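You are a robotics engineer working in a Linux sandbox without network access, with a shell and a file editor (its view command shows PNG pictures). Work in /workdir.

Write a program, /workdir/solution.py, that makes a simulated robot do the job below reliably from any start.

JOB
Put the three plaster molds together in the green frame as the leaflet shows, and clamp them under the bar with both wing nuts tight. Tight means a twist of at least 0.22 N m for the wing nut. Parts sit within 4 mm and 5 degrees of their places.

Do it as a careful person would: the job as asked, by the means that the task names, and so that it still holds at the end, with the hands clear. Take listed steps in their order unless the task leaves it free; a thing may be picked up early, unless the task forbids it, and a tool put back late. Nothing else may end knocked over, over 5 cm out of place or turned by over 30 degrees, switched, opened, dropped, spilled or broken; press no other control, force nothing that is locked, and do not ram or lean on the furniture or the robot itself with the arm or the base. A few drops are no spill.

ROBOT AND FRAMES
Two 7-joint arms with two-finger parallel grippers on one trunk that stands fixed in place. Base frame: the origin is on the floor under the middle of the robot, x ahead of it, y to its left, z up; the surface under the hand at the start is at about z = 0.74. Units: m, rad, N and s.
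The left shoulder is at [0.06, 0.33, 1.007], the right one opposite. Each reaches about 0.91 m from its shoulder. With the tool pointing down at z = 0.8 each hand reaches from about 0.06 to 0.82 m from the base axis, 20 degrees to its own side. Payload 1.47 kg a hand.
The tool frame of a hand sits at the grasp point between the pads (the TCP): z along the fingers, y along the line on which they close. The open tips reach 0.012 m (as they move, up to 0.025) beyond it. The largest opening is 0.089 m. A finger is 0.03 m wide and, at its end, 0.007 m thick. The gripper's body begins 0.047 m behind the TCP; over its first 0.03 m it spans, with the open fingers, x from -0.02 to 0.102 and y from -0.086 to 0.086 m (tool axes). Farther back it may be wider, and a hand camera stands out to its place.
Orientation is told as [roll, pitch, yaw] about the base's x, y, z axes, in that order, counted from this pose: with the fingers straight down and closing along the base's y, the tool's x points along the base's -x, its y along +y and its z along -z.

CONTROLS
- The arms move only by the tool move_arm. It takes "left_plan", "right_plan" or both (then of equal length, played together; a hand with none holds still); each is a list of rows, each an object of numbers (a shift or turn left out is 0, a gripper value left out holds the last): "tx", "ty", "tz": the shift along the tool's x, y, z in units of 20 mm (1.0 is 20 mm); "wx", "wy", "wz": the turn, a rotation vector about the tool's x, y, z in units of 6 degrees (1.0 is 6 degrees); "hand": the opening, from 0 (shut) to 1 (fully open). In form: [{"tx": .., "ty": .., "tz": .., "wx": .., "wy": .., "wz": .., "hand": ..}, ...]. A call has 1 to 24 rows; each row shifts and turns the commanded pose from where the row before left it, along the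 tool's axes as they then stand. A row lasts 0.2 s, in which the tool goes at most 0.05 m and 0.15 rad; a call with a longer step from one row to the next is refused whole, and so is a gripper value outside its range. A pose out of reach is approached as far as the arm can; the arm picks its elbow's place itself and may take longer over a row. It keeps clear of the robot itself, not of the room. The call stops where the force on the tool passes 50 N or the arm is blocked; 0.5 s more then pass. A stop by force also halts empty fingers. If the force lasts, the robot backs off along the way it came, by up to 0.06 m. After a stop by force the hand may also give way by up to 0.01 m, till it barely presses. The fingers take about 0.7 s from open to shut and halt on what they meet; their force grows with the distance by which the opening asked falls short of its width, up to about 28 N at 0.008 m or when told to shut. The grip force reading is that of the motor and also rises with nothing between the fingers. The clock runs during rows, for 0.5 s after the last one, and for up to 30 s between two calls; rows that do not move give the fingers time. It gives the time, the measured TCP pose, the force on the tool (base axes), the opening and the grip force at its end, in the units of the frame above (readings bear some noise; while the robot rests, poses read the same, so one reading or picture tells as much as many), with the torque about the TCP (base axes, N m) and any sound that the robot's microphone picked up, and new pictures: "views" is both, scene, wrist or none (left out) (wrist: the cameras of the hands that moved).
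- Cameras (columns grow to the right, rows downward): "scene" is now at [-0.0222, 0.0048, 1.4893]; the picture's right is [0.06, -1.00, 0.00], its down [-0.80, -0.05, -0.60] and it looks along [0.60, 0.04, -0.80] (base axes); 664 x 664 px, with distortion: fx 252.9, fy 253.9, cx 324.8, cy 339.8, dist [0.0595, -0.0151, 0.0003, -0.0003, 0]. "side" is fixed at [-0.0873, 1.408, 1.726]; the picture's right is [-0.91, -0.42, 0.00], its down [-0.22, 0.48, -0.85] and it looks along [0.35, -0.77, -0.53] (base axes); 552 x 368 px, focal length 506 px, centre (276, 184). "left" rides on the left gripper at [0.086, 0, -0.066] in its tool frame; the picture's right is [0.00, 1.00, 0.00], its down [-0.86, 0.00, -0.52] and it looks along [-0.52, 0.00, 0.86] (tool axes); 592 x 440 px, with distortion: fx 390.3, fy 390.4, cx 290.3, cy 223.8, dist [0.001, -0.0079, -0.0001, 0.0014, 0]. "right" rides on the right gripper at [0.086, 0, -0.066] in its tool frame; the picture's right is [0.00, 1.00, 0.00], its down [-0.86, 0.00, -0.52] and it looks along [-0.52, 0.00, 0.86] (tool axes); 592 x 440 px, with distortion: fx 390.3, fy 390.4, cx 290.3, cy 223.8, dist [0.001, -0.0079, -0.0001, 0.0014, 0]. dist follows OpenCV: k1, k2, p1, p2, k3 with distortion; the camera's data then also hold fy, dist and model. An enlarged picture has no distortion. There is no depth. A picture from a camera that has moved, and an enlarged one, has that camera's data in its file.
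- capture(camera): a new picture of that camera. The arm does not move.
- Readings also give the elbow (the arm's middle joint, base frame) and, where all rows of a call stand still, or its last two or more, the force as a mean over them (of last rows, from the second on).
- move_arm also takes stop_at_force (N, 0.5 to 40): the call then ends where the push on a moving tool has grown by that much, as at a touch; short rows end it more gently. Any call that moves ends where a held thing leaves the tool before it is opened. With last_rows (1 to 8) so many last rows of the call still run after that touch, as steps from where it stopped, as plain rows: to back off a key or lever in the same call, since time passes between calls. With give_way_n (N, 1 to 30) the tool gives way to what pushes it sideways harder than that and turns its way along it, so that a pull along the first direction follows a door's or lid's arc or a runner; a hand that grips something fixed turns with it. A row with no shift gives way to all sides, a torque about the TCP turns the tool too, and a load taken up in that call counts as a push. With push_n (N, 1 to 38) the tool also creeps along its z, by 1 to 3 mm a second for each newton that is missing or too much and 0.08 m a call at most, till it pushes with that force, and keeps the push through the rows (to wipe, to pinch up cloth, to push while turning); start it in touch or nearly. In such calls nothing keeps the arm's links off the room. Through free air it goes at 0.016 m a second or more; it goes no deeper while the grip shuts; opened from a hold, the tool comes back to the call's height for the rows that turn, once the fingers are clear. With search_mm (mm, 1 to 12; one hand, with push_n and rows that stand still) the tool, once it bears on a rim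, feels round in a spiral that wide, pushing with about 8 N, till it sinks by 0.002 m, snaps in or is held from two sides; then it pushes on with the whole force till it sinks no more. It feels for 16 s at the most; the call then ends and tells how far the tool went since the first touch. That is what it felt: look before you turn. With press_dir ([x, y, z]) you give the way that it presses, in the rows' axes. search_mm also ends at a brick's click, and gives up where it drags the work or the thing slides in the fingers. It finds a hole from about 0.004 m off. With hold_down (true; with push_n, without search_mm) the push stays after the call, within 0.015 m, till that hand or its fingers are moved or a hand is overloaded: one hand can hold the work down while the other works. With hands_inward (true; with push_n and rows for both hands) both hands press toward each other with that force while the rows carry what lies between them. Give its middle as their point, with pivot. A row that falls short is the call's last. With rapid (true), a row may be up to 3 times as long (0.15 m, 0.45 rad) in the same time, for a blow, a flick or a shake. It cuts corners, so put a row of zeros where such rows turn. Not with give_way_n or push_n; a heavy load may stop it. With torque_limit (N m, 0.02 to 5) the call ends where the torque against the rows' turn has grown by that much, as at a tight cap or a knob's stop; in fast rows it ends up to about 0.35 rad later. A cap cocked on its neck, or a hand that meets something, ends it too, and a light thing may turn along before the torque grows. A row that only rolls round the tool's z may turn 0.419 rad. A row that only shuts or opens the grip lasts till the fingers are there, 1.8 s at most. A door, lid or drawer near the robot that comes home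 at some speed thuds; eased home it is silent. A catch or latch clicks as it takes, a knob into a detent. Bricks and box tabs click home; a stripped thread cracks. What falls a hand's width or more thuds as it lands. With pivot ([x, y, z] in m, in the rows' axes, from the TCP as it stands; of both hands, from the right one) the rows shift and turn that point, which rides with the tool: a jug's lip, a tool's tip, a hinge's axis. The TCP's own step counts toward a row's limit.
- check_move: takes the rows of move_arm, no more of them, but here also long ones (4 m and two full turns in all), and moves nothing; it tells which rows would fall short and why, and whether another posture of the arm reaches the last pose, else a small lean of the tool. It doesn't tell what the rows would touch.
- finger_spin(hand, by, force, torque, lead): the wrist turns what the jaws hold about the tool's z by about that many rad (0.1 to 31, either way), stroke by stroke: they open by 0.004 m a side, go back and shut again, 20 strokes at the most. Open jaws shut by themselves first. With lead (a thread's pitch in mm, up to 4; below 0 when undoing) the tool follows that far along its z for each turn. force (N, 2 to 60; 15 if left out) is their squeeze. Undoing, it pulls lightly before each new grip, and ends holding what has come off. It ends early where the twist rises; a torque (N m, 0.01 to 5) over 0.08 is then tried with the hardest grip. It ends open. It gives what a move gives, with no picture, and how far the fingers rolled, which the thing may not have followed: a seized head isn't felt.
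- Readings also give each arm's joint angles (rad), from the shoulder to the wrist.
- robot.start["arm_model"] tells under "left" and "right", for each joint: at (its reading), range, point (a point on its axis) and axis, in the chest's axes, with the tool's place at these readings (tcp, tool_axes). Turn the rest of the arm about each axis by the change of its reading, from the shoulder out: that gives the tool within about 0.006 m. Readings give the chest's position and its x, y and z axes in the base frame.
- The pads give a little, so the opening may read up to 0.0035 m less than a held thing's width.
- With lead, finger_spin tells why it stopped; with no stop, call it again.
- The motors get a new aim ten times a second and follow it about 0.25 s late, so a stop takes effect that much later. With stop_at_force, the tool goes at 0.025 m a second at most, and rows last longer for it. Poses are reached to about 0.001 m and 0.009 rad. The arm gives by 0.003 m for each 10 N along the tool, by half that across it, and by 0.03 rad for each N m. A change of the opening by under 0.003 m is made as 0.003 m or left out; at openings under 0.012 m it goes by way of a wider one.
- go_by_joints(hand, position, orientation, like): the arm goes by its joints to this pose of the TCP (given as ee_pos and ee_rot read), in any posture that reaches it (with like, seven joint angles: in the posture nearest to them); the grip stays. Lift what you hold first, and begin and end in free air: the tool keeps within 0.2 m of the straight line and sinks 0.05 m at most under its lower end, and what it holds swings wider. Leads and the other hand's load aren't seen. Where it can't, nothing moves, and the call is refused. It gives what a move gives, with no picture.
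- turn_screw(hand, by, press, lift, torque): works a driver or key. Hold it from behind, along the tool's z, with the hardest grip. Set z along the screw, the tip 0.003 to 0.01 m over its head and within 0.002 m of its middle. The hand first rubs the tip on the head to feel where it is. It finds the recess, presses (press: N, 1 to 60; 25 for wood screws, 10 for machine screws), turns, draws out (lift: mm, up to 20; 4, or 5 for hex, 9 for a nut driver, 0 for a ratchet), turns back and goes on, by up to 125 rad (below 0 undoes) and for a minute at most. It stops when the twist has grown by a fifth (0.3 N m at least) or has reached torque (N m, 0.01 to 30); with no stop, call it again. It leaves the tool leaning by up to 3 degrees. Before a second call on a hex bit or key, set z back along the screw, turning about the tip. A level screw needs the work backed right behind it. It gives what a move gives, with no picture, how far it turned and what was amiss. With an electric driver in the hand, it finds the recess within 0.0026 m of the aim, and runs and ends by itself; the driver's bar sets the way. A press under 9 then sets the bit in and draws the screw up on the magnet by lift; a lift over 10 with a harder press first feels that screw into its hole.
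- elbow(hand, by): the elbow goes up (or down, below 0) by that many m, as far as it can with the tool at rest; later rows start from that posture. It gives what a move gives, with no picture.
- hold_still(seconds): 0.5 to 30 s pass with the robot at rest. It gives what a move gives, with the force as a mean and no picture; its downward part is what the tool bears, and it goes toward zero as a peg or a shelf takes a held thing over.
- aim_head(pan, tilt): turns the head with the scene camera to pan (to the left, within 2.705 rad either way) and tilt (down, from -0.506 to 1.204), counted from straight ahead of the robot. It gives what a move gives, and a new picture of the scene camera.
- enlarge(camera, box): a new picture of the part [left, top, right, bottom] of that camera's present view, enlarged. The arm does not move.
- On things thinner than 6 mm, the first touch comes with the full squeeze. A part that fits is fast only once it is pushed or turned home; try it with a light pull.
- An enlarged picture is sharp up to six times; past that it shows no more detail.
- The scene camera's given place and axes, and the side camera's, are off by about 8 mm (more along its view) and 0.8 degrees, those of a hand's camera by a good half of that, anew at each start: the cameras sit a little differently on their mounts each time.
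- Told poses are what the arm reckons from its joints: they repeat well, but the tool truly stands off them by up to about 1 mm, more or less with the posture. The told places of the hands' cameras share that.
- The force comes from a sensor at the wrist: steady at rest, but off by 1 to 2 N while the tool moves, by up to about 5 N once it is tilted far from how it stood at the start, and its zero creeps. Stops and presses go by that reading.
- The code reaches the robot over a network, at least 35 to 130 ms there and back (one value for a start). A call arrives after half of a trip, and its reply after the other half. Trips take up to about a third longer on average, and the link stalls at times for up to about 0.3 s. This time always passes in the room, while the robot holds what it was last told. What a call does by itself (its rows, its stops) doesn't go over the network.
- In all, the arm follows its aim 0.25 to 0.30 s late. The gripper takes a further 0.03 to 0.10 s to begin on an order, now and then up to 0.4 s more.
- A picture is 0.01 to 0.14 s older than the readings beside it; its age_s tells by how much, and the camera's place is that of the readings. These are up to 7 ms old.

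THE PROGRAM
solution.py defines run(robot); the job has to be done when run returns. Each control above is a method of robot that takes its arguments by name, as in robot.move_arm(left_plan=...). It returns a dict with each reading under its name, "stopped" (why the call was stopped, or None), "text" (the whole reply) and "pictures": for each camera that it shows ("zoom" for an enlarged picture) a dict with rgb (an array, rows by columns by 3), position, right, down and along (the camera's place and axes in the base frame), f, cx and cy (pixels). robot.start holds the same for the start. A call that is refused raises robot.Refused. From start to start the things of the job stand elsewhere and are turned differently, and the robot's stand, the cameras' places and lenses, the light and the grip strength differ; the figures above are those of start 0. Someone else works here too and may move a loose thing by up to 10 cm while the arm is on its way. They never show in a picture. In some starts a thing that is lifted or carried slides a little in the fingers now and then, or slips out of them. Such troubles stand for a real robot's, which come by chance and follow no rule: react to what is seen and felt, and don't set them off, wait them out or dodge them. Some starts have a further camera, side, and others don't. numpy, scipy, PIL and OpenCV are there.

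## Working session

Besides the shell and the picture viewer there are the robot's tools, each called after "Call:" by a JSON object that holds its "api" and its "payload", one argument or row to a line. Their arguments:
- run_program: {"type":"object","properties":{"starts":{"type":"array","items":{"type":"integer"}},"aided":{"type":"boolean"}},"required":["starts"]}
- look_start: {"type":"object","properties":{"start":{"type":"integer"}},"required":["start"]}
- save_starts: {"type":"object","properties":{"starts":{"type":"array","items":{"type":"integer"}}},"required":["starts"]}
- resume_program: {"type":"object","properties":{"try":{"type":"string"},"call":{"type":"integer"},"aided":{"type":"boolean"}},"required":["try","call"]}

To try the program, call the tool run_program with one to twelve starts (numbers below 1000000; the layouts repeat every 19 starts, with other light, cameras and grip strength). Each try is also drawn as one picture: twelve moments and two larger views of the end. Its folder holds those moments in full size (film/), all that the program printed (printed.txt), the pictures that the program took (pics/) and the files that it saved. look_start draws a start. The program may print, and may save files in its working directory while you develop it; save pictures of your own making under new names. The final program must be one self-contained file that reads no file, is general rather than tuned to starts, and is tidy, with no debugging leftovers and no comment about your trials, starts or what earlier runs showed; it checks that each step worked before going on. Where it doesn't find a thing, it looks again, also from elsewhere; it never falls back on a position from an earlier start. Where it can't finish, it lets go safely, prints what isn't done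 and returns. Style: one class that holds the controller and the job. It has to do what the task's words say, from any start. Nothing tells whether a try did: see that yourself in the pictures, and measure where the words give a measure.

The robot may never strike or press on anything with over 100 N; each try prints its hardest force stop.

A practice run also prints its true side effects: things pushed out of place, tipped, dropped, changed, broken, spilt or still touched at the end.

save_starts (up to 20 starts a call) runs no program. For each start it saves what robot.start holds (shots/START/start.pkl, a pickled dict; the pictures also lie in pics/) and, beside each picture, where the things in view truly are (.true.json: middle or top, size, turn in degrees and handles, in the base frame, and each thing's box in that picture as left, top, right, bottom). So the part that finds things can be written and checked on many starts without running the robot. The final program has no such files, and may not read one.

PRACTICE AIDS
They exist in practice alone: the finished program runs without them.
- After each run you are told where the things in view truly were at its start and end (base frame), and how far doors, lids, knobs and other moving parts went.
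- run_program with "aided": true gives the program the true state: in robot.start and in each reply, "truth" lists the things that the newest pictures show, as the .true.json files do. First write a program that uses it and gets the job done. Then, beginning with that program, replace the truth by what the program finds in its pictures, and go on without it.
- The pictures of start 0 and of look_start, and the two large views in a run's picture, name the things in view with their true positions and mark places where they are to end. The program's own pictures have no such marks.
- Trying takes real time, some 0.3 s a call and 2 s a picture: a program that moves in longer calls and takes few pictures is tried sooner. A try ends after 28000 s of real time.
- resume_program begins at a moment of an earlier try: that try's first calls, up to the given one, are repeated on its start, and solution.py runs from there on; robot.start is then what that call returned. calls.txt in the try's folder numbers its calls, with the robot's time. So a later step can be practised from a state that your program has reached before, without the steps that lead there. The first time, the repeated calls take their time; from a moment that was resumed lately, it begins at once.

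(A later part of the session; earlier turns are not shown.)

```bash
cd /workdir/dev; tail -50 ../runs/030_start72/log.txt | cut -c1-220; grep twisted ../runs/030_start7[04]/log.txt ../runs/030_start69/log.txt | cut -c1-200
```

```text
  saved g071
  depths [-11.5, -11.5, -11.5]
  width 0.004 0.0033 [-0.3 -1.7  0.4]
  opened -0.2
  rolled -0.8
  regrip 0.004 [ 1.2 -0.8  0.4] [ 0.01 -0.01 -0.05] [ 0.4619 -0.0973  0.9265]
  opened 0.2
  rolled -0.4
  regrip 0.004 [ 0.  -0.2  0.2] [ 0.03 -0.01  0.01] [ 0.462  -0.097   0.9264]
  stop stopped in row 11 (right hand): the torque grew by the amount asked [-0.2 -0.9  0.7] [ 0.03 -0.03 -0.1 ]
DRAW nut [460.6, 203.8, 896.9] yaw 109.8 tilt 0.4 left t 1363.2
  elbow right 0.016 0.001 [ 13. -50. -22. 127. -17. 100.  -5.] [-21. -44.  -5. 128.  -4.  96. -25.] [-0.13 -0.39  1.23] [0.0007 0.4157] 1.4 None
  frame 0.58 0.7 frame [461.6, 50.4, 752.0] yaw -90.0 tilt 0.0
  glance  nut [461.7, 199.5, 896.9] yaw 110.0 tilt 0.4 e0.86 c0.78 l0.25 moved [ 1.1 -4.3 -0.  -0.   0.   0.2] dz -0.2
  saved g072
  depths [-8.4, -8.4, -8.4]
  width 0.004 0.0033 [0.  0.6 0. ]
  twisted 0.15 0.0 61.1 [0.04 0.03 0.04 0.05 0.05 0.05 0.06 0.03 0.08 0.09 0.08 0.12 0.09 0.12 0.11 0.09 0.11 0.11 0.14 0.17 0.18]
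DRAW nut [461.8, -103.1, 899.1] yaw 131.3 tilt 0.3 right t 1411.9
  frame 0.53 0.69 frame [462.5, 52.0, 752.0] yaw -90.1 tilt 0.0
  glance  nut [460.5, -96.4, 899.1] yaw 131.5 tilt 0.3 e0.86 c0.80 l0.25 moved [-1.3  6.7  0.   0.   0.   0.3] dz -1.3
  saved g073
  depths [-10.6, -10.6, -10.6]
  width 0.004 0.0033 [-0.2 -1.5  0.4]
  twisted 0.24 -0.016 48.8 [0.13 0.12 0.13 0.13 0.16 0.15 0.17 0.18 0.21 0.22 0.18 0.21 0.24 0.24 0.17 0.27 0.32]
DRAW nut [461.3, 201.3, 896.4] yaw 49.1 tilt 0.7 left t 1457.1
  frame 0.64 0.64 frame [462.5, 50.8, 752.0] yaw -90.0 tilt 0.0
  glance  nut [462.6, 200.7, 896.4] yaw 49.7 tilt 0.7 e0.85 c0.82 l0.25 moved [ 1.3 -0.6 -0.   0.  -0.   0.6] dz -0.3
  saved g074
  depths [-7.9, -7.9, -7.9]
  width 0.004 0.0033 [-0.4 -1.3  0.5]
  twisted 0.33 -0.004 6.2 [0.27 0.36 0.38]
DRAW nut [461.4, -97.9, 899.2] yaw 83.6 tilt 0.4 right t 1489.1
  frame 0.78 0.78 frame [462.6, 51.8, 752.0] yaw -89.9 tilt 0.0
  glance  nut [462.7, -96.0, 899.2] yaw 84.1 tilt 0.4 e0.83 c0.78 l0.23 moved [ 1.3  1.9 -0.   0.   0.   0.6] dz -1.0
  saved g075
  depths [-10.7, -10.7, -10.7]
  width 0.004 0.0033 [ 0.1 -1.4  0.2]
  twisted 0.33 -0.01 13.5 [0.09 0.18 0.37 0.39 0.33]
nuts at [144.4, 147.5]
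Traceback (most recent call last):
  File "solution.py", line 2125, in run
    self.tighten()
    ~~~~~~~~~~~~^^
  File "solution.py", line 2093, in tighten
    raise RuntimeError("a wing nut has jammed over the bar")
RuntimeError: a wing nut has jammed over the bar

END t 1527.2
STATE ({'left': [[0.999984, 0.005626, -0.000885, -0.001983], [-0.005625, 0.999984, 0.000251, -0.003592], [0.000886, -0.000246, 1.0, -0.005068], [0.0, 0.0, 0.0, 1.0]], 'right': [[0.999995, 0.001632, -0.00277, 0.004887], [
../runs/030_start70/log.txt:  twisted 0.15 -0.002 105.0 [0.04 0.04 0.04 0.03 0.04 0.05 0.03 0.05 0.05 0.05 0.06 0.02 0.07 0.07 0.08 0.07 0.08 0.1  0.08 0.09 0.09 0.11 0.09 0.08 0.08 0.09 0.08 0.14 0.1
../runs/030_start70/log.txt:  twisted 0.24 -0.022 35.7 [0.11 0.13 0.13 0.16 0.14 0.17 0.19 0.13 0.2  0.25 0.23 0.25]
../runs/030_start70/log.txt:  twisted 0.33 0.002 37.6 [0.23 0.24 0.25 0.24 0.19 0.24 0.27 0.33 0.29 0.28 0.37 0.33 0.37]
../runs/030_start70/log.txt:  twisted 0.33 -0.022 6.0 [0.33 0.49 0.38]
../runs/030_start74/log.txt:  twisted 0.15 -0.01 64.7 [0.04 0.03 0.04 0.04 0.03 0.06 0.06 0.05 0.07 0.07 0.08 0.08 0.09 0.1  0.11 0.11 0.11 0.1  0.13 0.14 0.13 0.18]
../runs/030_start74/log.txt:  twisted 0.24 0.002 39.6 [0.11 0.12 0.15 0.16 0.12 0.19 0.19 0.09 0.23 0.22 0.26 0.21 0.28]
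../runs/030_start74/log.txt:  twisted 0.33 -0.018 6.0 [0.32 0.34 0.36]
../runs/030_start74/log.txt:  twisted 0.33 0.01 13.0 [0.2  0.3  0.3  0.32 0.35 0.41]
../runs/030_start69/log.txt:  twisted 0.15 0.0 109.9 [0.03 0.02 0.03 0.01 0.03 0.02 0.01 0.02 0.03 0.05 0.06 0.07 0.07 0.07 0.07 0.08 0.08 0.09 0.08 0.09 0.09 0.09 0.1  0.1  0.1  0.11 0.1  0.13 0.12 0
../runs/030_start69/log.txt:  twisted 0.24 0.014 41.4 [0.1  0.1  0.12 0.14 0.12 0.14 0.18 0.19 0.12 0.24 0.25 0.25]
../runs/030_start69/log.txt:  twisted 0.33 0.002 42.3 [0.19 0.22 0.22 0.25 0.29 0.22 0.32 0.22 0.28 0.35 0.34 0.29 0.29 0.35 0.37]
../runs/030_start69/log.txt:  twisted 0.33 0.008 6.0 [0.32 0.48 0.52]
```

```bash
cd /workdir/dev; cat job.py | sed -n 1,420p
```

```text
from geo import *
from parts import *
from vis import *
from kin import *
from plan import *
# ---------------------------------------------------------------- the job

FULL_OPENING, PITCH = 0.0888, 1.25 * MM
CAMERA = shift(0.086, 0, -0.066) @ turn("y", -31.1) @ turn("z", 90)
SURVEY = ((-0.03, 0.0, 0.45, 45, 55), (-0.03, 0.33, 0.42, 90, 80), (0.03, 0.33, 0.42, 180, 90),
          (-0.06, 0.08, 0.44, 180, 88), (-0.05, 0.05, 0.38, 270, 60), (-0.12, 0.30, 0.42, 270, 78))
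RETRIES = np.array([(0, 0), (0, 0), (1.5, 0), (-1.5, 0), (0, 1.2), (0, -1.2), (3, 0), (-3, 0)]) * MM
INSPECTION = ((0, 0, 0.32, 70, 62), (0, 0, 0.33, 180, 88), (0, 0, 0.32, 280, 65))
CLOSE_UP = ((0, 0, 0.16, 60, 59), (0, 0, 0.16, 180, 59), (0, 0, 0.16, 300, 59))


class MoldAssembly:
    """Finds the parts, sets them in the frame in the leaflet's order, and tightens the nuts."""

    def __init__(self, robot):
        self.robot, self.reply = robot, robot.start
        chest = pose(np.array(self.reply["chest axes"]).T, self.reply["chest position"])
        self.chains = {hand: arm_chain(self.reply["arm_model"][hand], chest) for hand in SIDE}
        self.aims = {hand: self.tool(hand) for hand in SIDE}
        self.mounts = {hand: np.eye(4) for hand in SIDE}
        self.scene, self.clutter, self.frame, self.board = [], [], None, None
        self.busy, self.load, self.misses, self.seen = None, None, [], 0

    # ------------------------------------------------------------ moving

    def tool(self, hand):
        rotation = Rotation.from_euler("xyz", self.reply[hand + "_ee_rot"]).as_matrix()
        return pose(rotation, self.reply[hand + "_ee_pos"]) @ TOOL_DOWN

    def opening(self, hand):
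        return self.reply[hand + "_gripper_width"]

    def joints(self, hand):
        return np.array(self.reply[hand + "_joint angles"])

    def site(self, *left_out):
        return make_site(but(self.scene, *left_out) + self.clutter, self.misses)

    def send(self, hand, rows, **options):
        """Plays rows; gives whether nothing stopped them."""
        self.reply = self.robot.move_arm(**{hand + "_plan": rows}, **options)
        if self.reply["stopped"]:
            LOG("  stop", self.reply["stopped"].split(";")[0].replace("the force on the tool changed by as much as was asked", "force"), np.round(self.reply[hand + "_contact_force"], 1), np.round(self.reply[hand + "_ft_torque"], 3))  #DBG
            self.aims[hand] = self.tool(hand)
        return not self.reply["stopped"]

    def drive(self, hand, poses, **options):
        """Moves through the poses; gives whether the hand came to the last one."""
        for leg in (poses[first:first + 23] for first in range(0, len(poses), 23)):
            if not self.send(hand, rows_of(self.aims[hand], leg) + [{}], **options):
                return False
            distance, angle = apart(self.tool(hand), leg[-1])
            if distance > 0.002 or angle > 0.8: LOG("  off", round(distance * 1000, 1), round(angle, 2))  #DBG
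            if distance > 0.005 or angle > 2:
                self.aims[hand] = self.tool(hand)
                return False
            self.aims[hand] = leg[-1]
        share = 0.5 if distance < 0.003 and angle < 1 else 1.0
        self.aims[hand] = nudged(poses[-1], share * offset_of(self.tool(hand), poses[-1]))
        return True

    def poise(self, hand, goal):
        """Takes a short step, and corrects it until the hand stands exactly over the goal."""
        for _ in range(3):
            if not self.feel(hand, goal, slow=0.0) or np.hypot(*(self.tool(hand) - goal)[:2, 3]) < 0.6 * MM:
                break

    def feel(self, hand, goal, force=6.0, slow=0.008):
        """Moves straight to the goal, gently over the last stretch; gives whether it met nothing."""
        way = goal[:3, 3] - self.aims[hand][:3, 3]
        near = shift(*-unit(way) * min(slow, np.linalg.norm(way))) @ goal
        poses = glide(self.aims[hand], near) + (glide(near, goal, step=0.0015) if slow else [])
        return self.drive(hand, poses, stop_at_force=force)

    def grip(self, hand, width):
        self.send(hand, [{"hand": float(np.clip(width / FULL_OPENING, 0, 1))}])

    def envelope(self, hand):
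        """Points, in the tool's frame, on the hand and on what it holds."""
        points = hand_skin(round(self.opening(hand), 3))
        if self.load is None:
            return points
        return np.r_[points, moved(self.load.seat, self.load.item.body.points)]

    def raise_elbow(self, hand):
        """Keeps the elbow up, clear of the walls and in the posture that moves are planned for."""
        sag = elbow_sag(self.chains[hand], self.joints(hand))
        if sag > 0.006:
            before = self.joints(hand), self.tool(hand), self.reply["t"], self.reply[hand + "_elbow"]  #DBG
            self.reply = self.robot.elbow(hand=hand, by=float(sag + 0.02))
            LOG("  elbow", hand, round(sag, 3), round(elbow_sag(self.chains[hand], self.joints(hand)), 3), np.degrees(before[0]).round(), np.degrees(self.joints(hand)).round(), np.round(before[3], 2), np.round(apart(before[1], self.tool(hand)), 4), round(self.reply["t"] - before[2], 1), self.reply["stopped"])  #DBG

    def travel(self, hand, goal, close=False):
        """Goes to a pose over whatever lies between: well over it, or close and feeling its way."""
        if self.busy not in (None, hand):
            self.park()
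        self.busy, site = hand, self.site(*[self.load.item] if self.load else [])
        top, margin = (site.tight, 0.002) if close else (np.maximum(site.wide, 65), 0.02)
        for _ in range(3):
            poses = passage(top, margin, self.chains[hand], self.joints(hand), self.aims[hand], goal,
                            self.envelope(hand))
            arrived = self.drive(hand, poses, **{"stop_at_force": 8} if close else {})
            if self.reply["stopped"]:
                break
            if not close:
                self.raise_elbow(hand)
            if arrived:
                return True
            LOG("  short", np.degrees(self.joints(hand)).round(), np.degrees(postures(self.chains[hand], goal[None])[0][0]).round(), goal[:3, 3].round(3), goal[:3, 2].round(2), self.reply["text"][:300].replace("\n", " "))  #DBG
        return False

    def above(self, hand, tool, margin):
        """The tool pose, kept in reach and raised till the hand and its load are a margin clear of everything."""
        site = self.site(*[self.load.item] if self.load else [])
        for _ in range(3):
            tool = within_reach(self.chains[hand], tool)
            tool = shift(z=max(0.0, depth_in(site.easy, carried(tool, self.envelope(hand))) + margin)) @ tool
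        return tool

    def withdraw(self, hand, distance):
        """Leaves a grasp the way the fingers came."""
        start = self.aims[hand]
        near = backed_off(start, min(0.012, distance / 2))
        return self.drive(hand, glide(start, near, step=0.005) + glide(near, backed_off(start, distance), step=0.02))

    def park(self):
        if self.busy:
            self.travel(self.busy, shift(0.27, 0.45 * SIDE[self.busy], 1.12) @ turn("z", 180) @ TOOL_DOWN)
            self.busy = None

    # ------------------------------------------------------------ looking

    def view(self, hand):
        picture = self.robot.capture(camera=hand)["pictures"][hand]
        view = make_view(picture, hand, self.tool(hand), self.opening(hand))
        view.pose = view.told @ self.mounts[hand]
        if self.load:
            self.load.item.pose = self.tool(hand) @ self.load.seat
        return view

    def tour(self, hand, centre, stations):
        """Views of the table around a centre, each from as near to its station as the arm can get."""
        views, chain = [], self.chains[hand]
        self.grip(hand, FULL_OPENING)
        for x, y, distance, yaw, slope in stations:
            eye = (shift(centre[0] + x, centre[1] + SIDE[hand] * y, BOARD) @ turn("z", SIDE[hand] * yaw + 90)
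                   @ turn("x", 90 + slope) @ shift(z=-distance))
            tool = self.above(hand, eye @ inverse(CAMERA), 0.03)
            inward = unit((chain.points[0] + (0.4, 0, 0) - tool[:3, 3]) * (1, 1, 0))
            tools = np.array([shift(*step * inward) @ tool for step in np.arange(0, 0.16, 0.03)])
            reachable = postures(chain, tools)[1] > 0
            if reachable.any() and self.travel(hand, tools[reachable.argmax()]):
                views.append(self.view(hand))
        return views

    def overview(self):
        """A view from the head that shows the frame, and where that lies."""
        for pan, tilt in ((0, 0.93), (0.4, 0.8), (-0.4, 0.8), (0, 0.6)):
            self.reply = self.robot.aim_head(pan=pan, tilt=tilt)
            view = make_view(self.reply["pictures"]["scene"])
            cells = patch_of([view], "green", [])
            if cells is not None:
                return view, cells.mean(0)
        raise RuntimeError("the frame is nowhere to be seen")

    def survey(self):
        """Looks the whole table over with both hands."""
        LOG("SURVEY t", self.reply["t"])  #DBG
        self.park()
        overview, centre = self.overview()
        views = [view for hand in SIDE for view in self.tour(hand, centre, SURVEY)]
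        if self.scene:
            self.revise(views, on_table(self.board))
            return
        self.scene, self.clutter = find_setting(views, overview, self.mounts), find_rag(views)
        if not self.scene:
            raise RuntimeError("the hands' cameras don't show the frame")
        self.frame, self.board = self.scene[:2]
        find_parts(views, self.scene, on_table(self.board))
        loose = [(item, RESTING) for item in self.scene if item.kind in ("foot", "half", "collar")]
        adjust(views, loose + [(self.frame, FLAT)], self.scene, (5, 4, 3), 0.5, self.mounts)
        self.frame.pose = shift(*self.frame.pose[:2, 3], BOARD) @ turn("z", heading(self.frame.pose))
        for item in self.parts():
            settle(views, item, self.scene)
        self.take_stock()
        LOG("mounts", {h: (to_twist(m) * 1000).round(1) for h, m in self.mounts.items()})  #DBG
        for item in self.scene: LOG("   ", show(item))  #DBG

    def revise(self, views, allowed):
        """Follows what the views still show, forgets what they don't, and adds what is lacking."""
        known, share = self.frame.pose, follow_frame(views, self.frame, self.scene)
        found = find_by_colour(views, "frame", []) if share < 0.55 else None
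        if found:
            set_pose(self.frame, found.pose)
            adjust(views, [(self.frame, SLIDING)], self.scene, (16, 12, 9))
            if follow_frame(views, self.frame, self.scene) < share + 0.05:
                set_pose(self.frame, known)
        for item in [item for item in self.parts() if not self.is_fast(item)]:
            fit = refit(views, item, self.scene)
            if fit.rating.length > 5 * item.body.radius:
                LOG("  revise", show(fit))  #DBG
                item.pose = fit.pose
                settle(views, item, self.scene)
                if fit.rating.edges < (0.42 if fit.rating.colour > 0.3 and item.kind != "nut" else 0.55):
                    self.forget(item)
        count = len(self.scene)  #DBG
        if lacking(self.scene, ["bar"]):
            bar = find_by_colour(views, "bar", self.scene)
            bar = bar and refined(views, "bar", bar.pose, self.scene)
            self.scene += [bar] if bar and bar.rating.edges > 0.45 else []
        for _, kind, places in self.open_slots():
            for slot in places:
                if lacking(self.scene, [kind]):
                    fit = refined(views, kind, self.frame.pose @ slot, self.scene, RESTING)
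                    self.scene += [fit] if is_convincing(fit, 0.65) and is_vacant(fit, self.scene) else []
        find_parts(views, self.scene, allowed)
        for item in self.scene[count:]: LOG("  found", show(item))  #DBG
        self.take_stock()

    def look_for(self, spot):
        """Looks around a spot where something is amiss, and farther if a part is still lacking."""
        LOG("LOOK FOR", spot.round(3), lacking(self.scene, KINDS), "t", self.reply["t"])  #DBG
        hand = "left" if spot[1] > 0 else "right"
        near = np.linalg.norm(MAP[..., :2] - spot[:2], axis=2) < 0.2
        self.revise(self.tour(hand, spot, INSPECTION), on_table(self.board) & near)
        if len(self.scene) < self.seen:
            self.survey()
        self.seen = len(self.scene)

    def study_nuts(self):
        """Looks from several sides at the loose nuts that may be leaning on something."""
        for nut in but(self.parts(), *self.frame.riders):
            if nut.kind == "nut" and nut.pose is not nut.studied and lies_by_a_step(self.site(nut), nut):
                views = self.tour("left" if nut.pose[1, 3] > 0 else "right", nut.pose[:3, 3], CLOSE_UP)
                views = [view for view in views if in_sight(view, nut.pose[None, :3, 3], but(self.scene, nut))[0]]
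                fit = fit_askew(views, nut, self.scene) if len(views) > 1 else None
                LOG("STUDY", len(views), show(nut, False), "->", fit and show(fit, False), fit and round(fit.rating.edges, 2), "t", self.reply["t"])  #DBG
                if fit and fit.rating.edges > 0.5:
                    nut.pose = nut.studied = fit.pose
                for view in views: LOG("  glance", "study", show(nut, False), "e0 c0 l0"); SAVE(view, self.scene)  #DBG

    def glance(self, hand, item):
        """Fits a part, and what is near it, to a new picture; gives whether that shows them as expected."""
        view = self.view(hand)
        expected = item.pose  #DBG
        by_frame = (np.abs(moved(inverse(self.frame.pose), item.pose[:3, 3])[:2]) < (0.27, 0.16)).all()
        frame_seen = not by_frame or follow_frame([view], self.frame, self.scene, 0.12 if self.load else 0.5) > 0.35
        screwed = item.kind == "nut" and item.slot is not None
        if screwed or item.pose is item.studied:
            fit = follow_level(view, item, self.scene)
        elif self.load:
            fit = follow_held(view, item, self.scene, self.tool(hand), self.load.width, self.load.play)
        else:
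            fit = follow_resting(view, item, self.scene)
        LOG("  glance", "held" if self.load else "", show(fit, False), "e%.2f c%.2f l%.2f" % (fit.rating.edges, fit.rating.colour, fit.rating.length), "moved", (offset_of(fit.pose, expected) * np.repeat([1000, 57.3], 3)).round(1), "dz", round(1000 * fit.dz, 1))  #DBG
        seen = (frame_seen or screwed) and fit.rating.edges > (0.5 if item.kind == "nut" else 0.4)
        if seen:
            item.pose = fit.pose
        for other in but(self.parts(), item):
            if seen and apart(other.pose, item.pose)[0] < 0.1 and not self.is_fast(other):
                seen = follow_neighbour(view, other, self.scene) or other.slot is None
        SAVE(view, self.scene)  #DBG
        return seen

    def review(self, hand, item):
        """Steps back from a part and sees how it lies."""
        if not (self.travel(hand, self.above(hand, self.aims[hand] @ shift(z=-0.03), 0.01))
                and self.glance(hand, item)):
            self.look_for(item.pose[:3, 3])
        self.take_stock()

    # ------------------------------------------------------------ keeping stock

    def parts(self):
        return [item for item in self.scene if item.kind in GRASPS]

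    def forget(self, item):
        LOG("  forget", show(item))  #DBG
        self.scene = but(self.scene, item)
        self.frame.riders = but(self.frame.riders, item)

    def misfit(self, item, slot):  #DBG
        offset = inverse(self.frame.pose @ slot) @ item.pose  #DBG
        return np.hypot(*offset[:2, 3]), abs(offset[2, 3]), min(apart(offset, s)[1] for s in KINDS[item.kind].spins)  #DBG
    def sits_in(self, item, slot):
        """Whether a part is where a slot would have it; a nut is noted when it is screwed on."""
        offset = inverse(self.frame.pose @ slot) @ item.pose
        if item.kind == "nut":
            return item.slot is slot
        return np.hypot(*offset[:2, 3]) < 0.004 and abs(offset[2, 3]) < 0.003 and alike(item.kind, offset, np.eye(4), 1, 4)

    def take_stock(self):
        """Notes which parts sit in their slots, and so ride with the frame."""
        for item in self.parts():
            item.slot = next((slot for kind, places in STEPS.values() for slot in places
                              if kind == item.kind and self.sits_in(item, slot)), None)
        self.frame.riders = [item for item in self.parts() if item.slot is not None]

    def is_fast(self, item):
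        """Whether a part can't have left its slot: it is screwed on, or has another one on it."""
        return item.slot is not None and (item.kind == "nut" or any(
            other.slot[2, 3] > item.slot[2, 3] and abs(other.slot[0, 3] - item.slot[0, 3]) < max(
                item.body.high[0], other.body.high[0]) for other in self.frame.riders))

    def open_slots(self):
        """The leaflet's steps that aren't done, each with its kind and its empty slots."""
        steps = [(name, kind, but(places, *[item.slot for item in self.frame.riders]))
                 for name, (kind, places) in STEPS.items()]
        return [step for step in steps if step[2]]

    def goal_in(self, kind, slot):
        """Where a part belongs: in a mold, that goes by how the mold's other parts sit in the pocket."""
        offsets = [offset_of(item.pose, self.frame.pose @ item.slot @ spin) for item in self.frame.riders
                   for spin in KINDS[item.kind].spins if kind in ("half", "collar") and item.slot[0, 3] == slot[0, 3]
                   and apart(item.pose, self.frame.pose @ item.slot @ spin)[1] < 90]
        return nudged(self.frame.pose @ slot, np.mean(offsets or [np.zeros(6)], axis=0) * (1, 1, 0, 0, 0, 1))

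    # ------------------------------------------------------------ choosing

    def prospects(self, item, rough=False):
        """The site around a part, and the holds that can take it there: also rough ones, if they will do."""
        site = self.site(item)
        grasps = GRASPS[item.kind] + (pinches(site, item) if rough and item.kind == "nut" else [])
        return site, holds_at(site, self.chains, bearing(item), by_either_hand(grasps))

    def choose(self, kind, places):
        """The best next move towards filling one of the slots; None if there is none."""
        spins = [turn("z", a) for a in range(0, 360, 90)] if kind == "nut" else KINDS[kind].spins
        goals = [self.goal_in(kind, slot) @ spin for slot in places for spin in spins]
        loose = but(self.parts(), *self.frame.riders)
        options = [(item, *self.prospects(item)) for item in loose if item.kind == kind]
        for thorough in (False, True):
            moves = []
            for item, site, holds in options:
                move = (move_on(site, self.chains, free_spots(site, item), item, holds, goals) if thorough
                        else move_to_goal(site, self.chains, item, holds, goals))
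                if move:
                    move.item, move.slot = item, None
                    if move.final:
                        move.slot = min(places, key=lambda slot: apart(self.frame.pose @ slot, move.target)[0])
                        move.spin = inverse(self.goal_in(kind, move.slot)) @ move.target
                    moves.append(move)
            best = min(moves, key=lambda move: move.cost, default=None)
            if best and (thorough or best.cost < EASY):
                return best
        return self.make_way([item for item, _, _ in options], goals, loose) if options else None

    def make_way(self, wanted, goals, loose):
        """A move that takes aside the loose part nearest to the wanted ones or to their goals, or else
        a wanted one itself."""
        spots = [item.pose for item in wanted] + goals

        def nearness(other):
            return min(apart(other.pose, spot)[0] or 0.08 for spot in spots)

        for item in sorted(loose, key=nearness):
            if nearness(item) > 0.13:
                break
            site, holds = self.prospects(item, rough=True)
            away = [(spot, cost) for spot, cost in free_spots(site, item)
                    if all(np.linalg.norm(spot - other[:2, 3]) > 0.1 for other in spots)]
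            move = move_aside(site, self.chains, away, item, holds)
            if move:
                move.item, move.slot = item, None
                return move
        return None

    # ------------------------------------------------------------ handling

    def is_holding(self, hand, width, slack=0.006):
        return abs(self.opening(hand) - width) < slack and self.opening(hand) > 0.0015

    def approach(self, item, hold):
        """Brings the open fingers near a part and takes a close look; gives whether it is there."""
        self.grip(hold.hand, hold.width + 0.014)
        return (self.travel(hold.hand, self.above(hold.hand, bearing(item) @ hold.tool @ shift(z=-0.085), 0.01))
                and self.glance(hold.hand, item))

    def take(self, item, hold):
        """Closes the fingers on a part, from the floor up if it lies low; gives whether they hold it."""
        hand, site, tool = hold.hand, self.site(item), bearing(item) @ hold.tool
        depths = {gap: depth_in(site.tight, carried(tool, hand_skin(hold.width, gap))) for gap in (0.007, 0.005, GAP)}
        LOG("  depths", [round(1000 * float(v), 1) for v in depths.values()])  #DBG
        if depths[GAP] > 0.002:
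            return False
        gap = next(gap for gap, depth in depths.items() if depth < depths[GAP] + MM or depth < -0.003)
        if gap < 0.007:
            self.grip(hand, hold.width + 2 * gap)
        if not self.travel(hand, backed_off(tool, 0.04), close=True):
            return False
        if depths[GAP] > -0.005 and not hold.final:
            self.feel(hand, backed_off(tool, depths[GAP] - 0.003), 3.0, 0.014)
            growth = (finger_tip(hold.width) - finger_tip(hold.width + 2 * gap)) * -tool[2, 2]
            LOG("  floor at", round(1000 * (self.tool(hand)[2, 3] - tool[2, 3]), 1), round(growth * 1000, 1))  #DBG
            self.drive(hand, [backed_off(self.aims[hand], growth + MM * hold.rough)])
        else:
            self.feel(hand, tool)
        if apart(self.tool(hand), tool)[0] < 0.007 and self.tool(hand)[2, 3] < tool[2, 3] + 0.004:
            self.grip(hand, 0.0)
            error = (inverse(tool) @ self.tool(hand))[:3, 3]
            LOG("  width", self.opening(hand), round(hold.width, 4), (1000 * error).round(1))  #DBG
            if self.is_holding(hand, hold.width, 0.03 if hold.rough else 0.004):
                seat = inverse(tool) @ item.pose if hold.rough else inverse(hold.tool)
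                self.load = Record(item=item, hand=hand, seat=shift(-error[0], 0, -error[2]) @ seat,
                                   width=round(self.opening(hand), 3), play=0.5 if hold.final else 6.0)
                return True
            self.grip(hand, hold.width + 2 * gap)
        self.withdraw(hand, 0.06)
        return False

    def let_go(self):
        """Opens the fingers as far as there is room, and withdraws."""
        hand, item = self.load.hand, self.load.item
        width = round(self.opening(hand), 3)
        roomy = depth_in(self.site(item).easy, carried(self.tool(hand), hand_skin(width))) < 0
```

```bash
cd /workdir/dev; cat job.py | sed -n 420,745p
```

```text
        roomy = depth_in(self.site(item).easy, carried(self.tool(hand), hand_skin(width))) < 0
        item.pose, self.load = self.tool(hand) @ self.load.seat, None
        self.grip(hand, width + (0.016 if roomy else 0.008))
        self.withdraw(hand, 0.05)

    def check_load(self):
        """Sees how the part sits in the fingers; gives whether it is still there."""
        load = self.load
        if not self.is_holding(load.hand, load.width) or not self.glance(load.hand, load.item):
            return False
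        load.seat = inverse(self.tool(load.hand)) @ load.item.pose
        return True

    def present_hold(self):
        return Record(hand=self.load.hand, tool=inverse(self.load.seat), width=self.load.width, cost=0.0)

    def set_down(self, move):
        """Lowers the load on to the board and lets it go; gives whether it came to that. If the part
        doesn't sit in the fingers as planned, the move is planned anew."""
        load, hand = self.load, self.load.hand
        for fresh in (False, True):
            tool = move.target @ move.hold.tool
            if not (self.travel(hand, self.above(hand, shift(z=0.025) @ tool, 0.012))
                    and self.is_holding(hand, load.width)):
                return False
            self.check_load()
            as_planned = alike(load.item.kind, load.seat, inverse(move.hold.tool), 0.005, 7)
            better = not (as_planned or fresh) and move.by(self.present_hold())
            if not better:
                break
            move = better
            LOG("  anew", round(move.cost, 1), move.target[:3, 3].round(3), round(lean_of(move.target @ move.hold.tool)))  #DBG
        self.feel(hand, shift(z=BOARD - 0.006 - lowest(load.item.body, tool @ load.seat)) @ tool, 3.0, 0.018)
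        LOG("  down at", (1000 * (self.tool(hand) @ self.load.seat - move.target)[:3, 3]).round(1))  #DBG
        self.let_go()
        load.item.pose = move.rest if as_planned else load.item.pose
        return True

    def put_aside(self):
        """Sets the load down on a free spot; gives whether it came to that."""
        load, site = self.load, self.site(self.load.item)
        if not self.is_holding(load.hand, load.width):
            return False
        load.item.pose = self.tool(load.hand) @ load.seat
        move = move_aside(site, self.chains, free_spots(site, load.item), load.item, [self.present_hold()])
        LOG("  aside", move and move.target[:3, 3].round(3))  #DBG
        return move is not None and self.set_down(move)

    def tool_for(self, move, aside=0.0, up=0.0):
        """The tool pose that has the load in its slot, or so far aside and up from there."""
        return self.goal_in(move.item.kind, move.slot) @ shift(0, aside, up) @ move.spin @ inverse(self.load.seat)

    def line_up(self, move, aside, lead):
        """Brings the load over its slot, by what the camera sees of both; gives whether it is there."""
        hand, load, below = self.load.hand, self.load, but(self.frame.riders, self.load.item)
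        for _ in range(4):
            if not (self.check_load() and all(self.sits_in(item, item.slot) for item in below)):
                return False
            if load.item.kind == "nut":
                if not alike("nut", load.seat, inverse(move.hold.tool), 0.008, 7):
                    return False
                load.seat = hung_straight(load.seat, move.hold.tool)
            level = self.tool_for(move, aside, lead)
            if depth_in(self.site(load.item).top, carried(self.tool_for(move), hand_skin(load.width))) > MM:
                return False
            gaps = np.abs(offset_of(self.tool(hand), level))
            if (gaps < (0.005, 0.005, 0.012, 0.03, 0.03, 0.03)).all():
                return True
            raised = shift(z=max(0.0, self.aims[hand][2, 3] - level[2, 3])) @ level
            self.drive(hand, glide(self.aims[hand], raised) + glide(raised, level), stop_at_force=6.0)
        return False

    def lower(self, hand, seated, lead, forces):
        """Lowers the load from over a pose until it rests; gives how far over that pose it does."""
        self.poise(hand, shift(z=lead - 0.003) @ seated)
        LOG("  poised", (offset_of(self.tool(hand), shift(z=lead - 0.003) @ seated) * np.repeat([1000, 57.3], 3)).round(1))  #DBG
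        for force in forces:
            self.feel(hand, shift(z=-0.005) @ seated, force, 0.013)
            LOG("  height", (offset_of(self.tool(hand), seated) * np.repeat([1000, 57.3], 3)).round(1))  #DBG
            if self.tool(hand)[2, 3] - seated[2, 3] < 1.8 * MM:
                break
        return self.tool(hand)[2, 3] - seated[2, 3]

    def insert(self, move):
        """Seats the load in its slot, and leaves the fingers on it; gives whether it went home. A mold's
        first half goes in clear of the recess's rim and then slides to it; the second comes from outside."""
        hand, kind = self.load.hand, move.item.kind
        if kind == "nut":
            joints = postures(self.chains[hand], (move.target @ inverse(self.load.seat))[None])[0][0]
            move.spin = move.spin @ turn("z", np.degrees(self.chains[hand].sense * joints[6]) + 90)
        paired = any(item.kind == "half" and item.slot[0, 3] == move.slot[0, 3] for item in self.frame.riders)
        aside, entry = (0.0, 0.0) if kind != "half" else (0.004, 0.4 * MM) if paired else (-1.5 * MM, -1.5 * MM)
        lead = 0.036 if kind == "bar" else 0.012
        if not self.travel(hand, self.above(hand, self.tool_for(move, aside, lead), 0.01)):
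            return False
        for x, y in RETRIES:
            if not self.line_up(move, aside, lead):
                return False
            across, zero = unit(self.aims[hand][:3, 1] * (1, 1, 0)), self.reply[hand + "_contact_force"][2]
            seated = shift(*x * np.cross(across, UP) + y * across) @ self.tool_for(move, entry)
            height = self.lower(hand, seated, lead, (4.0,) if kind == "nut" else (6.0, 10.0))
            if kind == "nut" and not -1.5 * MM < height < 2.2 * MM:
                self.load.seat = shift(z=height - 0.5 * MM) @ self.load.seat
            elif self.start_thread(hand, zero) if kind == "nut" else height < 2.4 * MM:
                if entry < 0:
                    raised = shift(z=0.5 * MM) @ self.aims[hand]
                    way = (self.tool_for(move, 0.3 * MM) - self.tool_for(move, entry))[:3, 3]
                    self.drive(hand, [raised] + glide(raised, shift(*way) @ raised, step=MM), stop_at_force=4.0)
                return True
            clear = 0.06 if kind == "bar" else max(lead, height + 0.005)
            self.drive(hand, glide(self.aims[hand], shift(z=clear) @ seated, step=0.005))
        return False

    def deliver(self, move):
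        """Takes the load to its slot or to its spot on the board, and leaves it; gives whether it got there."""
        hand, item = self.load.hand, move.item
        if not self.drive(hand, glide(self.aims[hand], shift(z=0.015) @ self.aims[hand], step=0.005)):
            return False
        if not move.final:
            return self.set_down(move)
        if not self.insert(move):
            return False
        if item.kind == "nut":
            item.slot, item.hold = move.slot, move.hold
            self.run_down(hand, move.hold)
        self.misses = []
        self.let_go()
        return True

    def carry_out(self, move):
        """Makes a move and sees how the part then lies; where something is amiss, it looks around."""
        hand, item, known = move.hold.hand, move.item, move.item.pose
        LOG("MOVE", show(item, False), hand, "final" if move.final else "park", round(move.cost, 1), "w", round(move.hold.width, 4), "rough" * move.hold.rough, "lean", round(lean_of(item.pose @ move.hold.tool)), round(lean_of(move.target @ move.hold.tool)), "to", move.target[:3, 3].round(3), "t", self.reply["t"])  #DBG
        if not self.approach(item, move.hold):
            self.misses.append(bearing(item) @ move.hold.tool)
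            self.look_for(item.pose[:3, 3])
        elif not alike(item.kind, known, item.pose, 0.012, 12):
            self.take_stock()
        elif not self.take(item, move.hold):
            self.misses.append(bearing(item) @ move.hold.tool)
            self.review(hand, item)
        elif self.deliver(move):
            self.review(hand, item)
            if move.final and item.kind != "nut": LOG("  misfit", (np.array(self.misfit(item, move.slot)) * (1000, 1000, 1)).round(1))  #DBG
        else:
            self.misses.append(move.target @ move.hold.tool)
            if self.put_aside():
                self.review(hand, item)
                self.look_for(move.target[:3, 3])
            else:
                spot = self.tool(hand)[:3, 3]
                self.get_rid_of_load()
                self.forget(item)
                self.look_for(spot)

    def get_rid_of_load(self):
        """Lowers what may still be in the fingers until it rests, and lets it go."""
        hand = self.load.hand
        if self.is_holding(hand, self.load.width):
            self.feel(hand, shift(z=TABLE - self.aims[hand][2, 3]) @ self.aims[hand], 4.0)
            self.let_go()
        else:
            self.load = None
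            self.withdraw(hand, 0.06)

    # ------------------------------------------------------------ screwing

    def roll(self, hand, degrees, pace, pitch=0.0, axis=np.eye(4), **options):
        """Turns the tool about its own axis or one beside it, so many degrees a row; gives whether
        nothing stopped it."""
        start = self.aims[hand]
        poses = [start @ axis @ turn("z", a) @ shift(z=pitch * a / 360) @ inverse(axis)
                 for a in np.linspace(0, degrees, int(abs(degrees) / pace) + 2)[1:]]
        self.aims[hand] = poses[-1]
        return self.send(hand, rows_of(start, poses), **options)

    def stroke_left(self, hand):
        """How far (degrees) the wrist can still turn a nut clockwise."""
        return 150 - np.degrees(self.chains[hand].sense * self.joints(hand)[6])

    def start_thread(self, hand, zero):
        """Turns a nut on to its stud under a light push; gives whether it then bears a pull."""
        axis = shift(*self.load.seat[:2, 3])
        self.roll(hand, 180, 8, axis=axis, push_n=4)
        start = self.tool(hand)
        for _ in range(8):
            self.send(hand, [{"tz": -0.06}, {}, {}])
            pull = zero - self.reply[hand + "_contact_force"][2]
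            LOG("  pull", round(pull, 1), (1000 * (self.tool(hand) - start)[:3, 3]).round(1))  #DBG
            if pull > 3.5 or self.tool(hand)[2, 3] - start[2, 3] > 0.003:
                break
        self.aims[hand] = shift(z=0.3 * MM * pull) @ self.tool(hand)
        if pull > 3.5:
            self.drive(hand, [start])
        else:
            self.roll(hand, -180, 8, axis=axis)
        return pull > 3.5

    def regrip(self, hand, degrees=-180):
        """Lets go of a nut's wings and takes them again half a turn off."""
        height = self.aims[hand][2, 3]
        self.grip(hand, 0.058)
        LOG("  opened", round(1000 * (self.tool(hand)[2, 3] - height), 1))  #DBG
        self.roll(hand, degrees, 23)
        LOG("  rolled", round(1000 * (self.tool(hand)[2, 3] - height), 1))  #DBG
        self.aims[hand] = self.tool(hand)
        self.drive(hand, [shift(z=height - self.aims[hand][2, 3]) @ self.aims[hand]])
        self.grip(hand, 0.0)
        LOG("  regrip", self.opening(hand), np.round(self.reply[hand + "_contact_force"], 1), np.round(self.reply[hand + "_ft_torque"], 3), self.tool(hand)[:3, 3].round(4))  #DBG
        if not self.is_holding(hand, self.load.width):
            raise RuntimeError("the fingers lost a wing nut on its stud")

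    def screw(self, hand, degrees, limit):
        """Screws the nut in the fingers on, stroke by stroke; gives whether the twist stayed under the limit."""
        while degrees > 0:
            if self.stroke_left(hand) < min(degrees, 90):
                self.regrip(hand)
            stroke = min(degrees, self.stroke_left(hand))
            if not self.roll(hand, stroke, 16, PITCH, torque_limit=limit):
                return False
            degrees -= stroke
        return True

    def run_down(self, hand, hold):
        """Takes a started nut by its middle, and screws it down to a little over the bar."""
        centred, self.load.seat = self.aims[hand] @ self.load.seat @ hold.tool, inverse(hold.tool)
        self.grip(hand, 0.058)
        self.drive(hand, [centred])
        self.regrip(hand)
        self.screw(hand, 1440, 0.15)

    def twist(self, hand, zero, torque):
        """Turns a nut that is down, step by step, until it resists with the torque."""
        turned, felt = 0.0, [0.0] * 3
        while np.mean(felt[-3:]) < torque:
            step = np.clip((torque - felt[-1]) / 0.025, 2, min(15, 2 + turned / 2))
            if not self.screw(hand, step, 0.6):
                break
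            turned += step
            felt.append(self.reply[hand + "_ft_torque"][2] - zero)
            if turned > 900:
                raise RuntimeError("a wing nut doesn't get tight")
        LOG("  twisted", torque, round(zero, 3), round(turned, 1), np.round(felt[3:], 2))  #DBG

    def take_screwed(self, nut):
        """Takes a nut on its stud by the wings; gives the hand, and what its torque reads with no load."""
        hand = nut.hold.hand
        holds = [Record(**dict(vars(nut.hold), tool=spin @ nut.hold.tool)) for spin in KINDS["nut"].spins]
        LOG("DRAW", show(nut, False), hand, "t", self.reply["t"])  #DBG
        for _ in range(4):
            angles = postures(self.chains[hand], np.array([nut.pose @ hold.tool for hold in holds]))[0][:, 6]
            hold = holds[np.abs(self.chains[hand].sense * angles + 0.6).argmin()]
            if self.approach(nut, hold):
                zero = np.mean([self.robot.hold_still(seconds=0.5)[hand + "_ft_torque"][2] for _ in range(5)])
                if self.take(nut, hold):
                    return hand, zero
            self.look_for(nut.pose[:3, 3])
        raise RuntimeError("a wing nut can't be taken on its stud")

    def tighten(self):
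        """Finds where each nut meets the bar, then draws them down in turns, so that the bar stays level."""
        first, second = sorted((item for item in self.parts() if item.kind == "nut"),
                               key=lambda nut: nut.hold.hand != self.busy)
        for nut, slack in ((first, 150), (second, 45)):
            hand, _ = self.take_screwed(nut)
            if self.screw(hand, 3000, 0.12):
                raise RuntimeError("a wing nut doesn't come down on the bar")
            if self.stroke_left(hand) + slack > 315:
                self.regrip(hand, 180)
            self.roll(hand, -slack, 20, PITCH)
            self.let_go()
        for nut, torque in ((first, 0.15), (second, 0.24), (first, 0.33), (second, 0.33)):
            self.twist(*self.take_screwed(nut), torque)
            self.let_go()
        LOG("nuts at", [round(1000 * float(nut.pose[2, 3] - BOARD), 1) for nut in (first, second)])  #DBG
        if max(first.pose[2, 3], second.pose[2, 3]) > BOARD + 0.147:
            raise RuntimeError("a wing nut has jammed over the bar")

    # ------------------------------------------------------------ the whole

    def assemble(self):
        fresh = True
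        for _ in range(90):
            steps = self.open_slots()
            if not steps:
                return
            _, kind, places = steps[0]
            if kind == "nut":
                self.study_nuts()
            move = self.choose(kind, places)
            if move:
                self.carry_out(move)
            elif fresh:
                raise RuntimeError("no way was found to go on with the " + steps[0][0])
            else:
                self.survey()
            fresh = move is None
        raise RuntimeError("too many tries")

    def run(self):
        try:
            for hand in SIDE:
                self.drive(hand, glide(self.aims[hand], shift(z=1.12 - self.aims[hand][2, 3]) @ self.aims[hand]))
                self.busy = hand
                self.park()
            self.survey()
            self.seen = len(self.scene)
            self.assemble()
            self.tighten()
            print("The molds are together and clamped.")
        except Exception as trouble:
            import traceback; LOG(traceback.format_exc())  #DBG
            steps = [name for name, _, _ in self.open_slots()] if self.frame else list(STEPS)
            print("Stopped, as %s. Not done: %s." % (trouble, ", ".join(steps + ["tightening"])))
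            if self.load:
                self.get_rid_of_load()
        self.park()
        STATE(self)  #DBG


def run(robot):
    MoldAssembly(robot).run()
```

```bash
cd /workdir/dev; grep -n "MOVE nut" ../runs/030_start72/log.txt | cut -c1-200; awk '/MOVE nut/{f=1} f' ../runs/030_start72/log.txt | grep -v "saved\|frame 0\|depths\|STATE" | cut -c1-170 | tail -130 | head -105; grep -h "nuts at" ../runs/02[89]*/log.txt ../runs/030*/log.txt
```

```text
285:MOVE nut [274.4, 21.0, 759.2] yaw 80.1 tilt 119.0 right park 9.0 w 0.046  lean 19 2 to [0.305 0.02  0.76 ] t 672.1
300:MOVE nut [306.8, 19.1, 759.2] yaw -0.4 tilt 119.0 right park 8.9 w 0.046  lean 1 23 to [0.305 0.02  0.76 ] t 716.4
316:MOVE nut [308.3, 21.0, 759.9] yaw -4.9 tilt 97.3 left park 5.5 w 0.046  lean 14 66 to [ 0.49  -0.185  0.767] t 754.0
335:MOVE nut [516.4, -231.3, 759.9] yaw 6.6 tilt 101.3 right park 6.1 w 0.046  lean 48 31 to [ 0.5   -0.23   0.767] t 835.6
348:MOVE nut [502.6, -230.7, 764.0] yaw -88.2 tilt 0.0 right final 0.4 w 0.0033  lean 0 0 to [ 0.461 -0.099  0.902] t 887.5
391:MOVE nut [260.6, -271.6, 759.2] yaw 103.2 tilt 119.0 right park 9.9 w 0.046  lean 29 8 to [ 0.365 -0.185  0.76 ] t 1011.5
406:MOVE nut [366.1, -186.1, 759.9] yaw 99.8 tilt 97.3 left park 6.0 w 0.046  lean 14 56 to [ 0.445 -0.185  0.767] t 1046.8
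422:MOVE nut [426.8, -183.7, 764.0] yaw 88.9 tilt 0.0 left final 0.8 w 0.0033  lean 0 0 to [0.462 0.202 0.902] t 1114.3
  regrip 0.004 [-1.3  0.5  0.6] [ 0.01 -0.01 -0.04] [ 0.4611 -0.099   0.9301]
  opened 0.1
  rolled -0.8
  regrip 0.004 [-1.2  0.   0.6] [ 0.04 -0.09 -0.02] [ 0.4612 -0.0984  0.9298]
  opened -0.0
  rolled -0.6
  regrip 0.004 [-2.3  0.5  0.5] [ 0.05 -0.04  0.01] [ 0.461  -0.099   0.9294]
  opened -0.1
  rolled -0.8
  regrip 0.004 [-1.3  0.1  0.3] [ 0.05 -0.04 -0.03] [ 0.4612 -0.0986  0.9286]
  opened 0.2
  rolled -0.7
  regrip 0.004 [-1.2  0.5  0.7] [-0.01 -0.03  0.02] [ 0.4612 -0.0989  0.9284]
  opened -0.1
  rolled -0.7
  regrip 0.004 [-2.4  1.   0.6] [0.   0.01 0.02] [ 0.4614 -0.0987  0.9274]
  glance  nut [462.5, -100.6, 900.0] yaw -60.3 tilt 0.2 e0.84 c0.80 l0.23 moved [ 1.3 -0.   0.  -0.   0.   0. ] dz -0.4
MOVE nut [260.6, -271.6, 759.2] yaw 103.2 tilt 119.0 right park 9.9 w 0.046  lean 29 8 to [ 0.365 -0.185  0.76 ] t 1011.5
  glance  nut [261.3, -272.2, 759.2] yaw 104.2 tilt 119.0 e0.71 c0.68 l0.25 moved [ 0.7 -0.7  0.   0.  -0.   1. ] dz -1.2
  stop stopped in row 11 (right hand): force [0.1 0.3 1.1] [-0.05 -0.08  0.01]
  floor at -1.6 2.1
  width 0.046 0.046 [ 0.  -0.3 -0.6]
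  frame 1.0 1.0 frame [461.7, 51.4, 752.0] yaw -90.0 tilt 0.0
  glance held nut [364.6, -184.9, 784.7] yaw 99.6 tilt 95.3 e0.93 c0.57 l0.23 moved [ 0.5  0.4  0.   1.3 -1.8 -0.4] dz -0.4
  stop stopped in row 12 (right hand): force [-0.6 -0.2  0.6] [-0.01 -0.09 -0.01]
  down at [1.1 0.6 0.4]
  frame 1.0 1.0 frame [461.7, 51.4, 752.0] yaw -90.0 tilt 0.0
  glance  nut [366.1, -186.1, 759.9] yaw 99.8 tilt 97.3 e0.73 c0.67 l0.26 moved [ 1.1 -1.1 -0.2 11.3  2.  -0.2] dz -0.6
MOVE nut [366.1, -186.1, 759.9] yaw 99.8 tilt 97.3 left park 6.0 w 0.046  lean 14 56 to [ 0.445 -0.185  0.767] t 1046.8
  off 2.2 0.52
  off 2.2 0.38
  frame 1.0 1.0 frame [461.7, 51.4, 752.0] yaw -90.0 tilt 0.0
  glance  nut [364.3, -187.5, 759.9] yaw 99.5 tilt 97.3 e0.70 c0.70 l0.26 moved [-1.8 -1.4 -0.   0.   0.  -0.3] dz -0.3
  stop stopped in row 12 (left hand): force [ 0.3 -0.5  0.7] [ 0.1   0.06 -0.01]
  floor at -3.2 2.3
  width 0.0456 0.046 [0.4 0.2 0. ]
  stop stopped in row 17 (left hand): the held thing left the tool [ 1.4 -1.2  0.5] [0.11 0.19 0.12]
  forget nut [364.3, -187.5, 759.9] yaw 99.5 tilt 97.3 R0.68/0.93/0.77
LOOK FOR [ 0.431 -0.183  0.83 ] ['nut'] t 1084.1
  elbow left 0.028 0.004 [ 25. -55. -27. 127. -22. 104.   3.] [ -8. -46. -12. 128.  -8.  97. -17.] [-0.12  0.44  1.22] [0.0003 0.    ] 1.4 None
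  found nut [426.8, -183.7, 764.0] yaw 88.9 tilt 0.0 R0.69/0.81/0.68
MOVE nut [426.8, -183.7, 764.0] yaw 88.9 tilt 0.0 left final 0.8 w 0.0033  lean 0 0 to [0.462 0.202 0.902] t 1114.3
  elbow right 0.006 0.005 [ -3. -46. -15. 128. -11.  98. -15.] [ -6. -46. -13. 128.  -9.  97. -17.] [-0.12 -0.33  1.25] [0.0002 0.1621] 1.0 None
  glance  nut [425.8, -185.0, 764.0] yaw 89.0 tilt 0.0 e0.84 c0.77 l0.25 moved [-1.1 -1.3 -0.  -0.   0.   0.2] dz 0.4
  width 0.004 0.0033 [ 0.8  0.4 -0. ]
  glance held nut [462.5, 200.5, 914.0] yaw -107.8 tilt 0.4 e0.91 c0.35 l0.09 moved [ 0.8 -1.4  0.  -0.4  0.2  0.1] dz 0.9
  poised [ 0.4 -0.1  0.1 -0.   0.  -0.1]
  stop stopped in row 8 (left hand): force [ 0.2 -1.   0.2] [ 0.15  0.04 -0.01]
  height [-0.2 -0.4  0.4  0.1 -0.  -0.1]
  pull -0.4 [0. 0. 0.]
  pull 1.6 [ 0.  -0.1  0. ]
  pull 3.5 [ 0.  -0.1  0. ]
  pull 6.3 [ 0.  -0.1  0. ]
  off 3.3 0.16
  opened 0.0
  rolled -0.1
  regrip 0.004 [-2.7  0.   0.6] [0.13 0.06 0.02] [0.4605 0.2002 0.9303]
  opened -0.8
  rolled -0.8
  regrip 0.004 [-0.5  1.5 -0.1] [ 0.13  0.   -0.03] [0.4611 0.2003 0.9298]
  opened -0.9
  rolled -0.8
  regrip 0.004 [-0.3  1.1  0. ] [0.16 0.05 0.04] [0.4612 0.2006 0.9295]
  opened 0.2
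  rolled -0.4
  regrip 0.004 [0.6 1.1 0. ] [ 0.17  0.01 -0.01] [0.4616 0.2005 0.9284]
  opened -0.7
  rolled -0.7
  regrip 0.004 [-0.4  0.5  0.3] [0.13 0.02 0.02] [0.461  0.2007 0.9283]
  opened 0.3
  rolled -0.7
  regrip 0.004 [-0.4  0.9  0. ] [0.17 0.02 0.01] [0.4611 0.2006 0.9278]
  opened 0.1
  rolled -0.2
  regrip 0.004 [ 0.1  0.1 -0.1] [ 0.13  0.05 -0.04] [0.4606 0.2004 0.9267]
  opened -0.1
  rolled -0.8
  regrip 0.004 [-0.5  1.6  0.2] [0.18 0.07 0.  ] [0.4611 0.2006 0.9264]
  glance  nut [461.0, 199.1, 899.0] yaw 72.9 tilt 0.1 e0.88 c0.78 l0.25 moved [ 0.5 -0.5  0.   0.   0.   0.1] dz 0.0
DRAW nut [461.0, 199.1, 899.0] yaw 72.9 tilt 0.1 left t 1247.2
  glance  nut [461.9, 200.9, 899.0] yaw 72.9 tilt 0.1 e0.86 c0.81 l0.25 moved [ 0.8  1.8  0.   0.  -0.   0. ] dz -0.5
  width 0.004 0.0033 [ 0.1 -0.9  0.1]
  opened -0.2
  rolled -0.7
  regrip 0.004 [ 0.6 -1.9  0.1] [ 0.1   0.03 -0.03] [0.4618 0.2007 0.9255]
  opened -0.0
  rolled -0.7
  regrip 0.004 [ 0.5 -1.7  0.1] [ 0.16  0.04 -0.01] [0.4619 0.2008 0.9248]
  opened -0.1
  rolled -0.3
  regrip 0.004 [ 0.5 -2.3  0. ] [0.11 0.01 0.03] [0.4624 0.2009 0.9237]
  stop stopped in row 6 (left hand): the torque grew by the amount asked [ 0.4 -0.6  0.5] [ 0.08  0.06 -0.13]
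DRAW nut [463.1, -101.9, 900.0] yaw -60.1 tilt 0.2 right t 1307.6
  elbow left 0.013 0.0 [  9. -50. -20. 128. -16. 100.  -7.] [-25. -45.  -2. 128.  -2.  96. -27.] [-0.13  0.38  1.24] [0.0005 0.1146] 1.5 None
  glance  nut [461.4, -96.8, 900.0] yaw -60.2 tilt 0.2 e0.86 c0.79 l0.23 moved [-1.7  5.1  0.  -0.   0.  -0.1] dz -1.1
  width 0.004 0.0033 [-0.3 -1.7  0.4]
  opened -0.2
  rolled -0.8
  regrip 0.004 [ 1.2 -0.8  0.4] [ 0.01 -0.01 -0.05] [ 0.4619 -0.0973  0.9265]
  opened 0.2
  rolled -0.4
  regrip 0.004 [ 0.  -0.2  0.2] [ 0.03 -0.01  0.01] [ 0.462  -0.097   0.9264]
  stop stopped in row 11 (right hand): the torque grew by the amount asked [-0.2 -0.9  0.7] [ 0.03 -0.03 -0.1 ]
DRAW nut [460.6, 203.8, 896.9] yaw 109.8 tilt 0.4 left t 1363.2
  elbow right 0.016 0.001 [ 13. -50. -22. 127. -17. 100.  -5.] [-21. -44.  -5. 128.  -4.  96. -25.] [-0.13 -0.39  1.23] [0.0007 0.4157] 1.4 None
nuts at [142.4, 143.6]
nuts at [143.1, 141.0]
nuts at [142.5, 142.0]
nuts at [141.9, 140.8]
nuts at [143.2, 143.3]
nuts at [144.0, 143.4]
nuts at [140.9, 143.4]
nuts at [142.4, 144.8]
nuts at [144.6, 143.1]
nuts at [141.7, 141.8]
nuts at [142.3, 142.3]
nuts at [141.3, 143.7]
nuts at [141.0, 142.4]
nuts at [144.5, 142.5]
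nuts at [140.4, 140.5]
nuts at [144.4, 147.5]
nuts at [141.9, 142.7]
```

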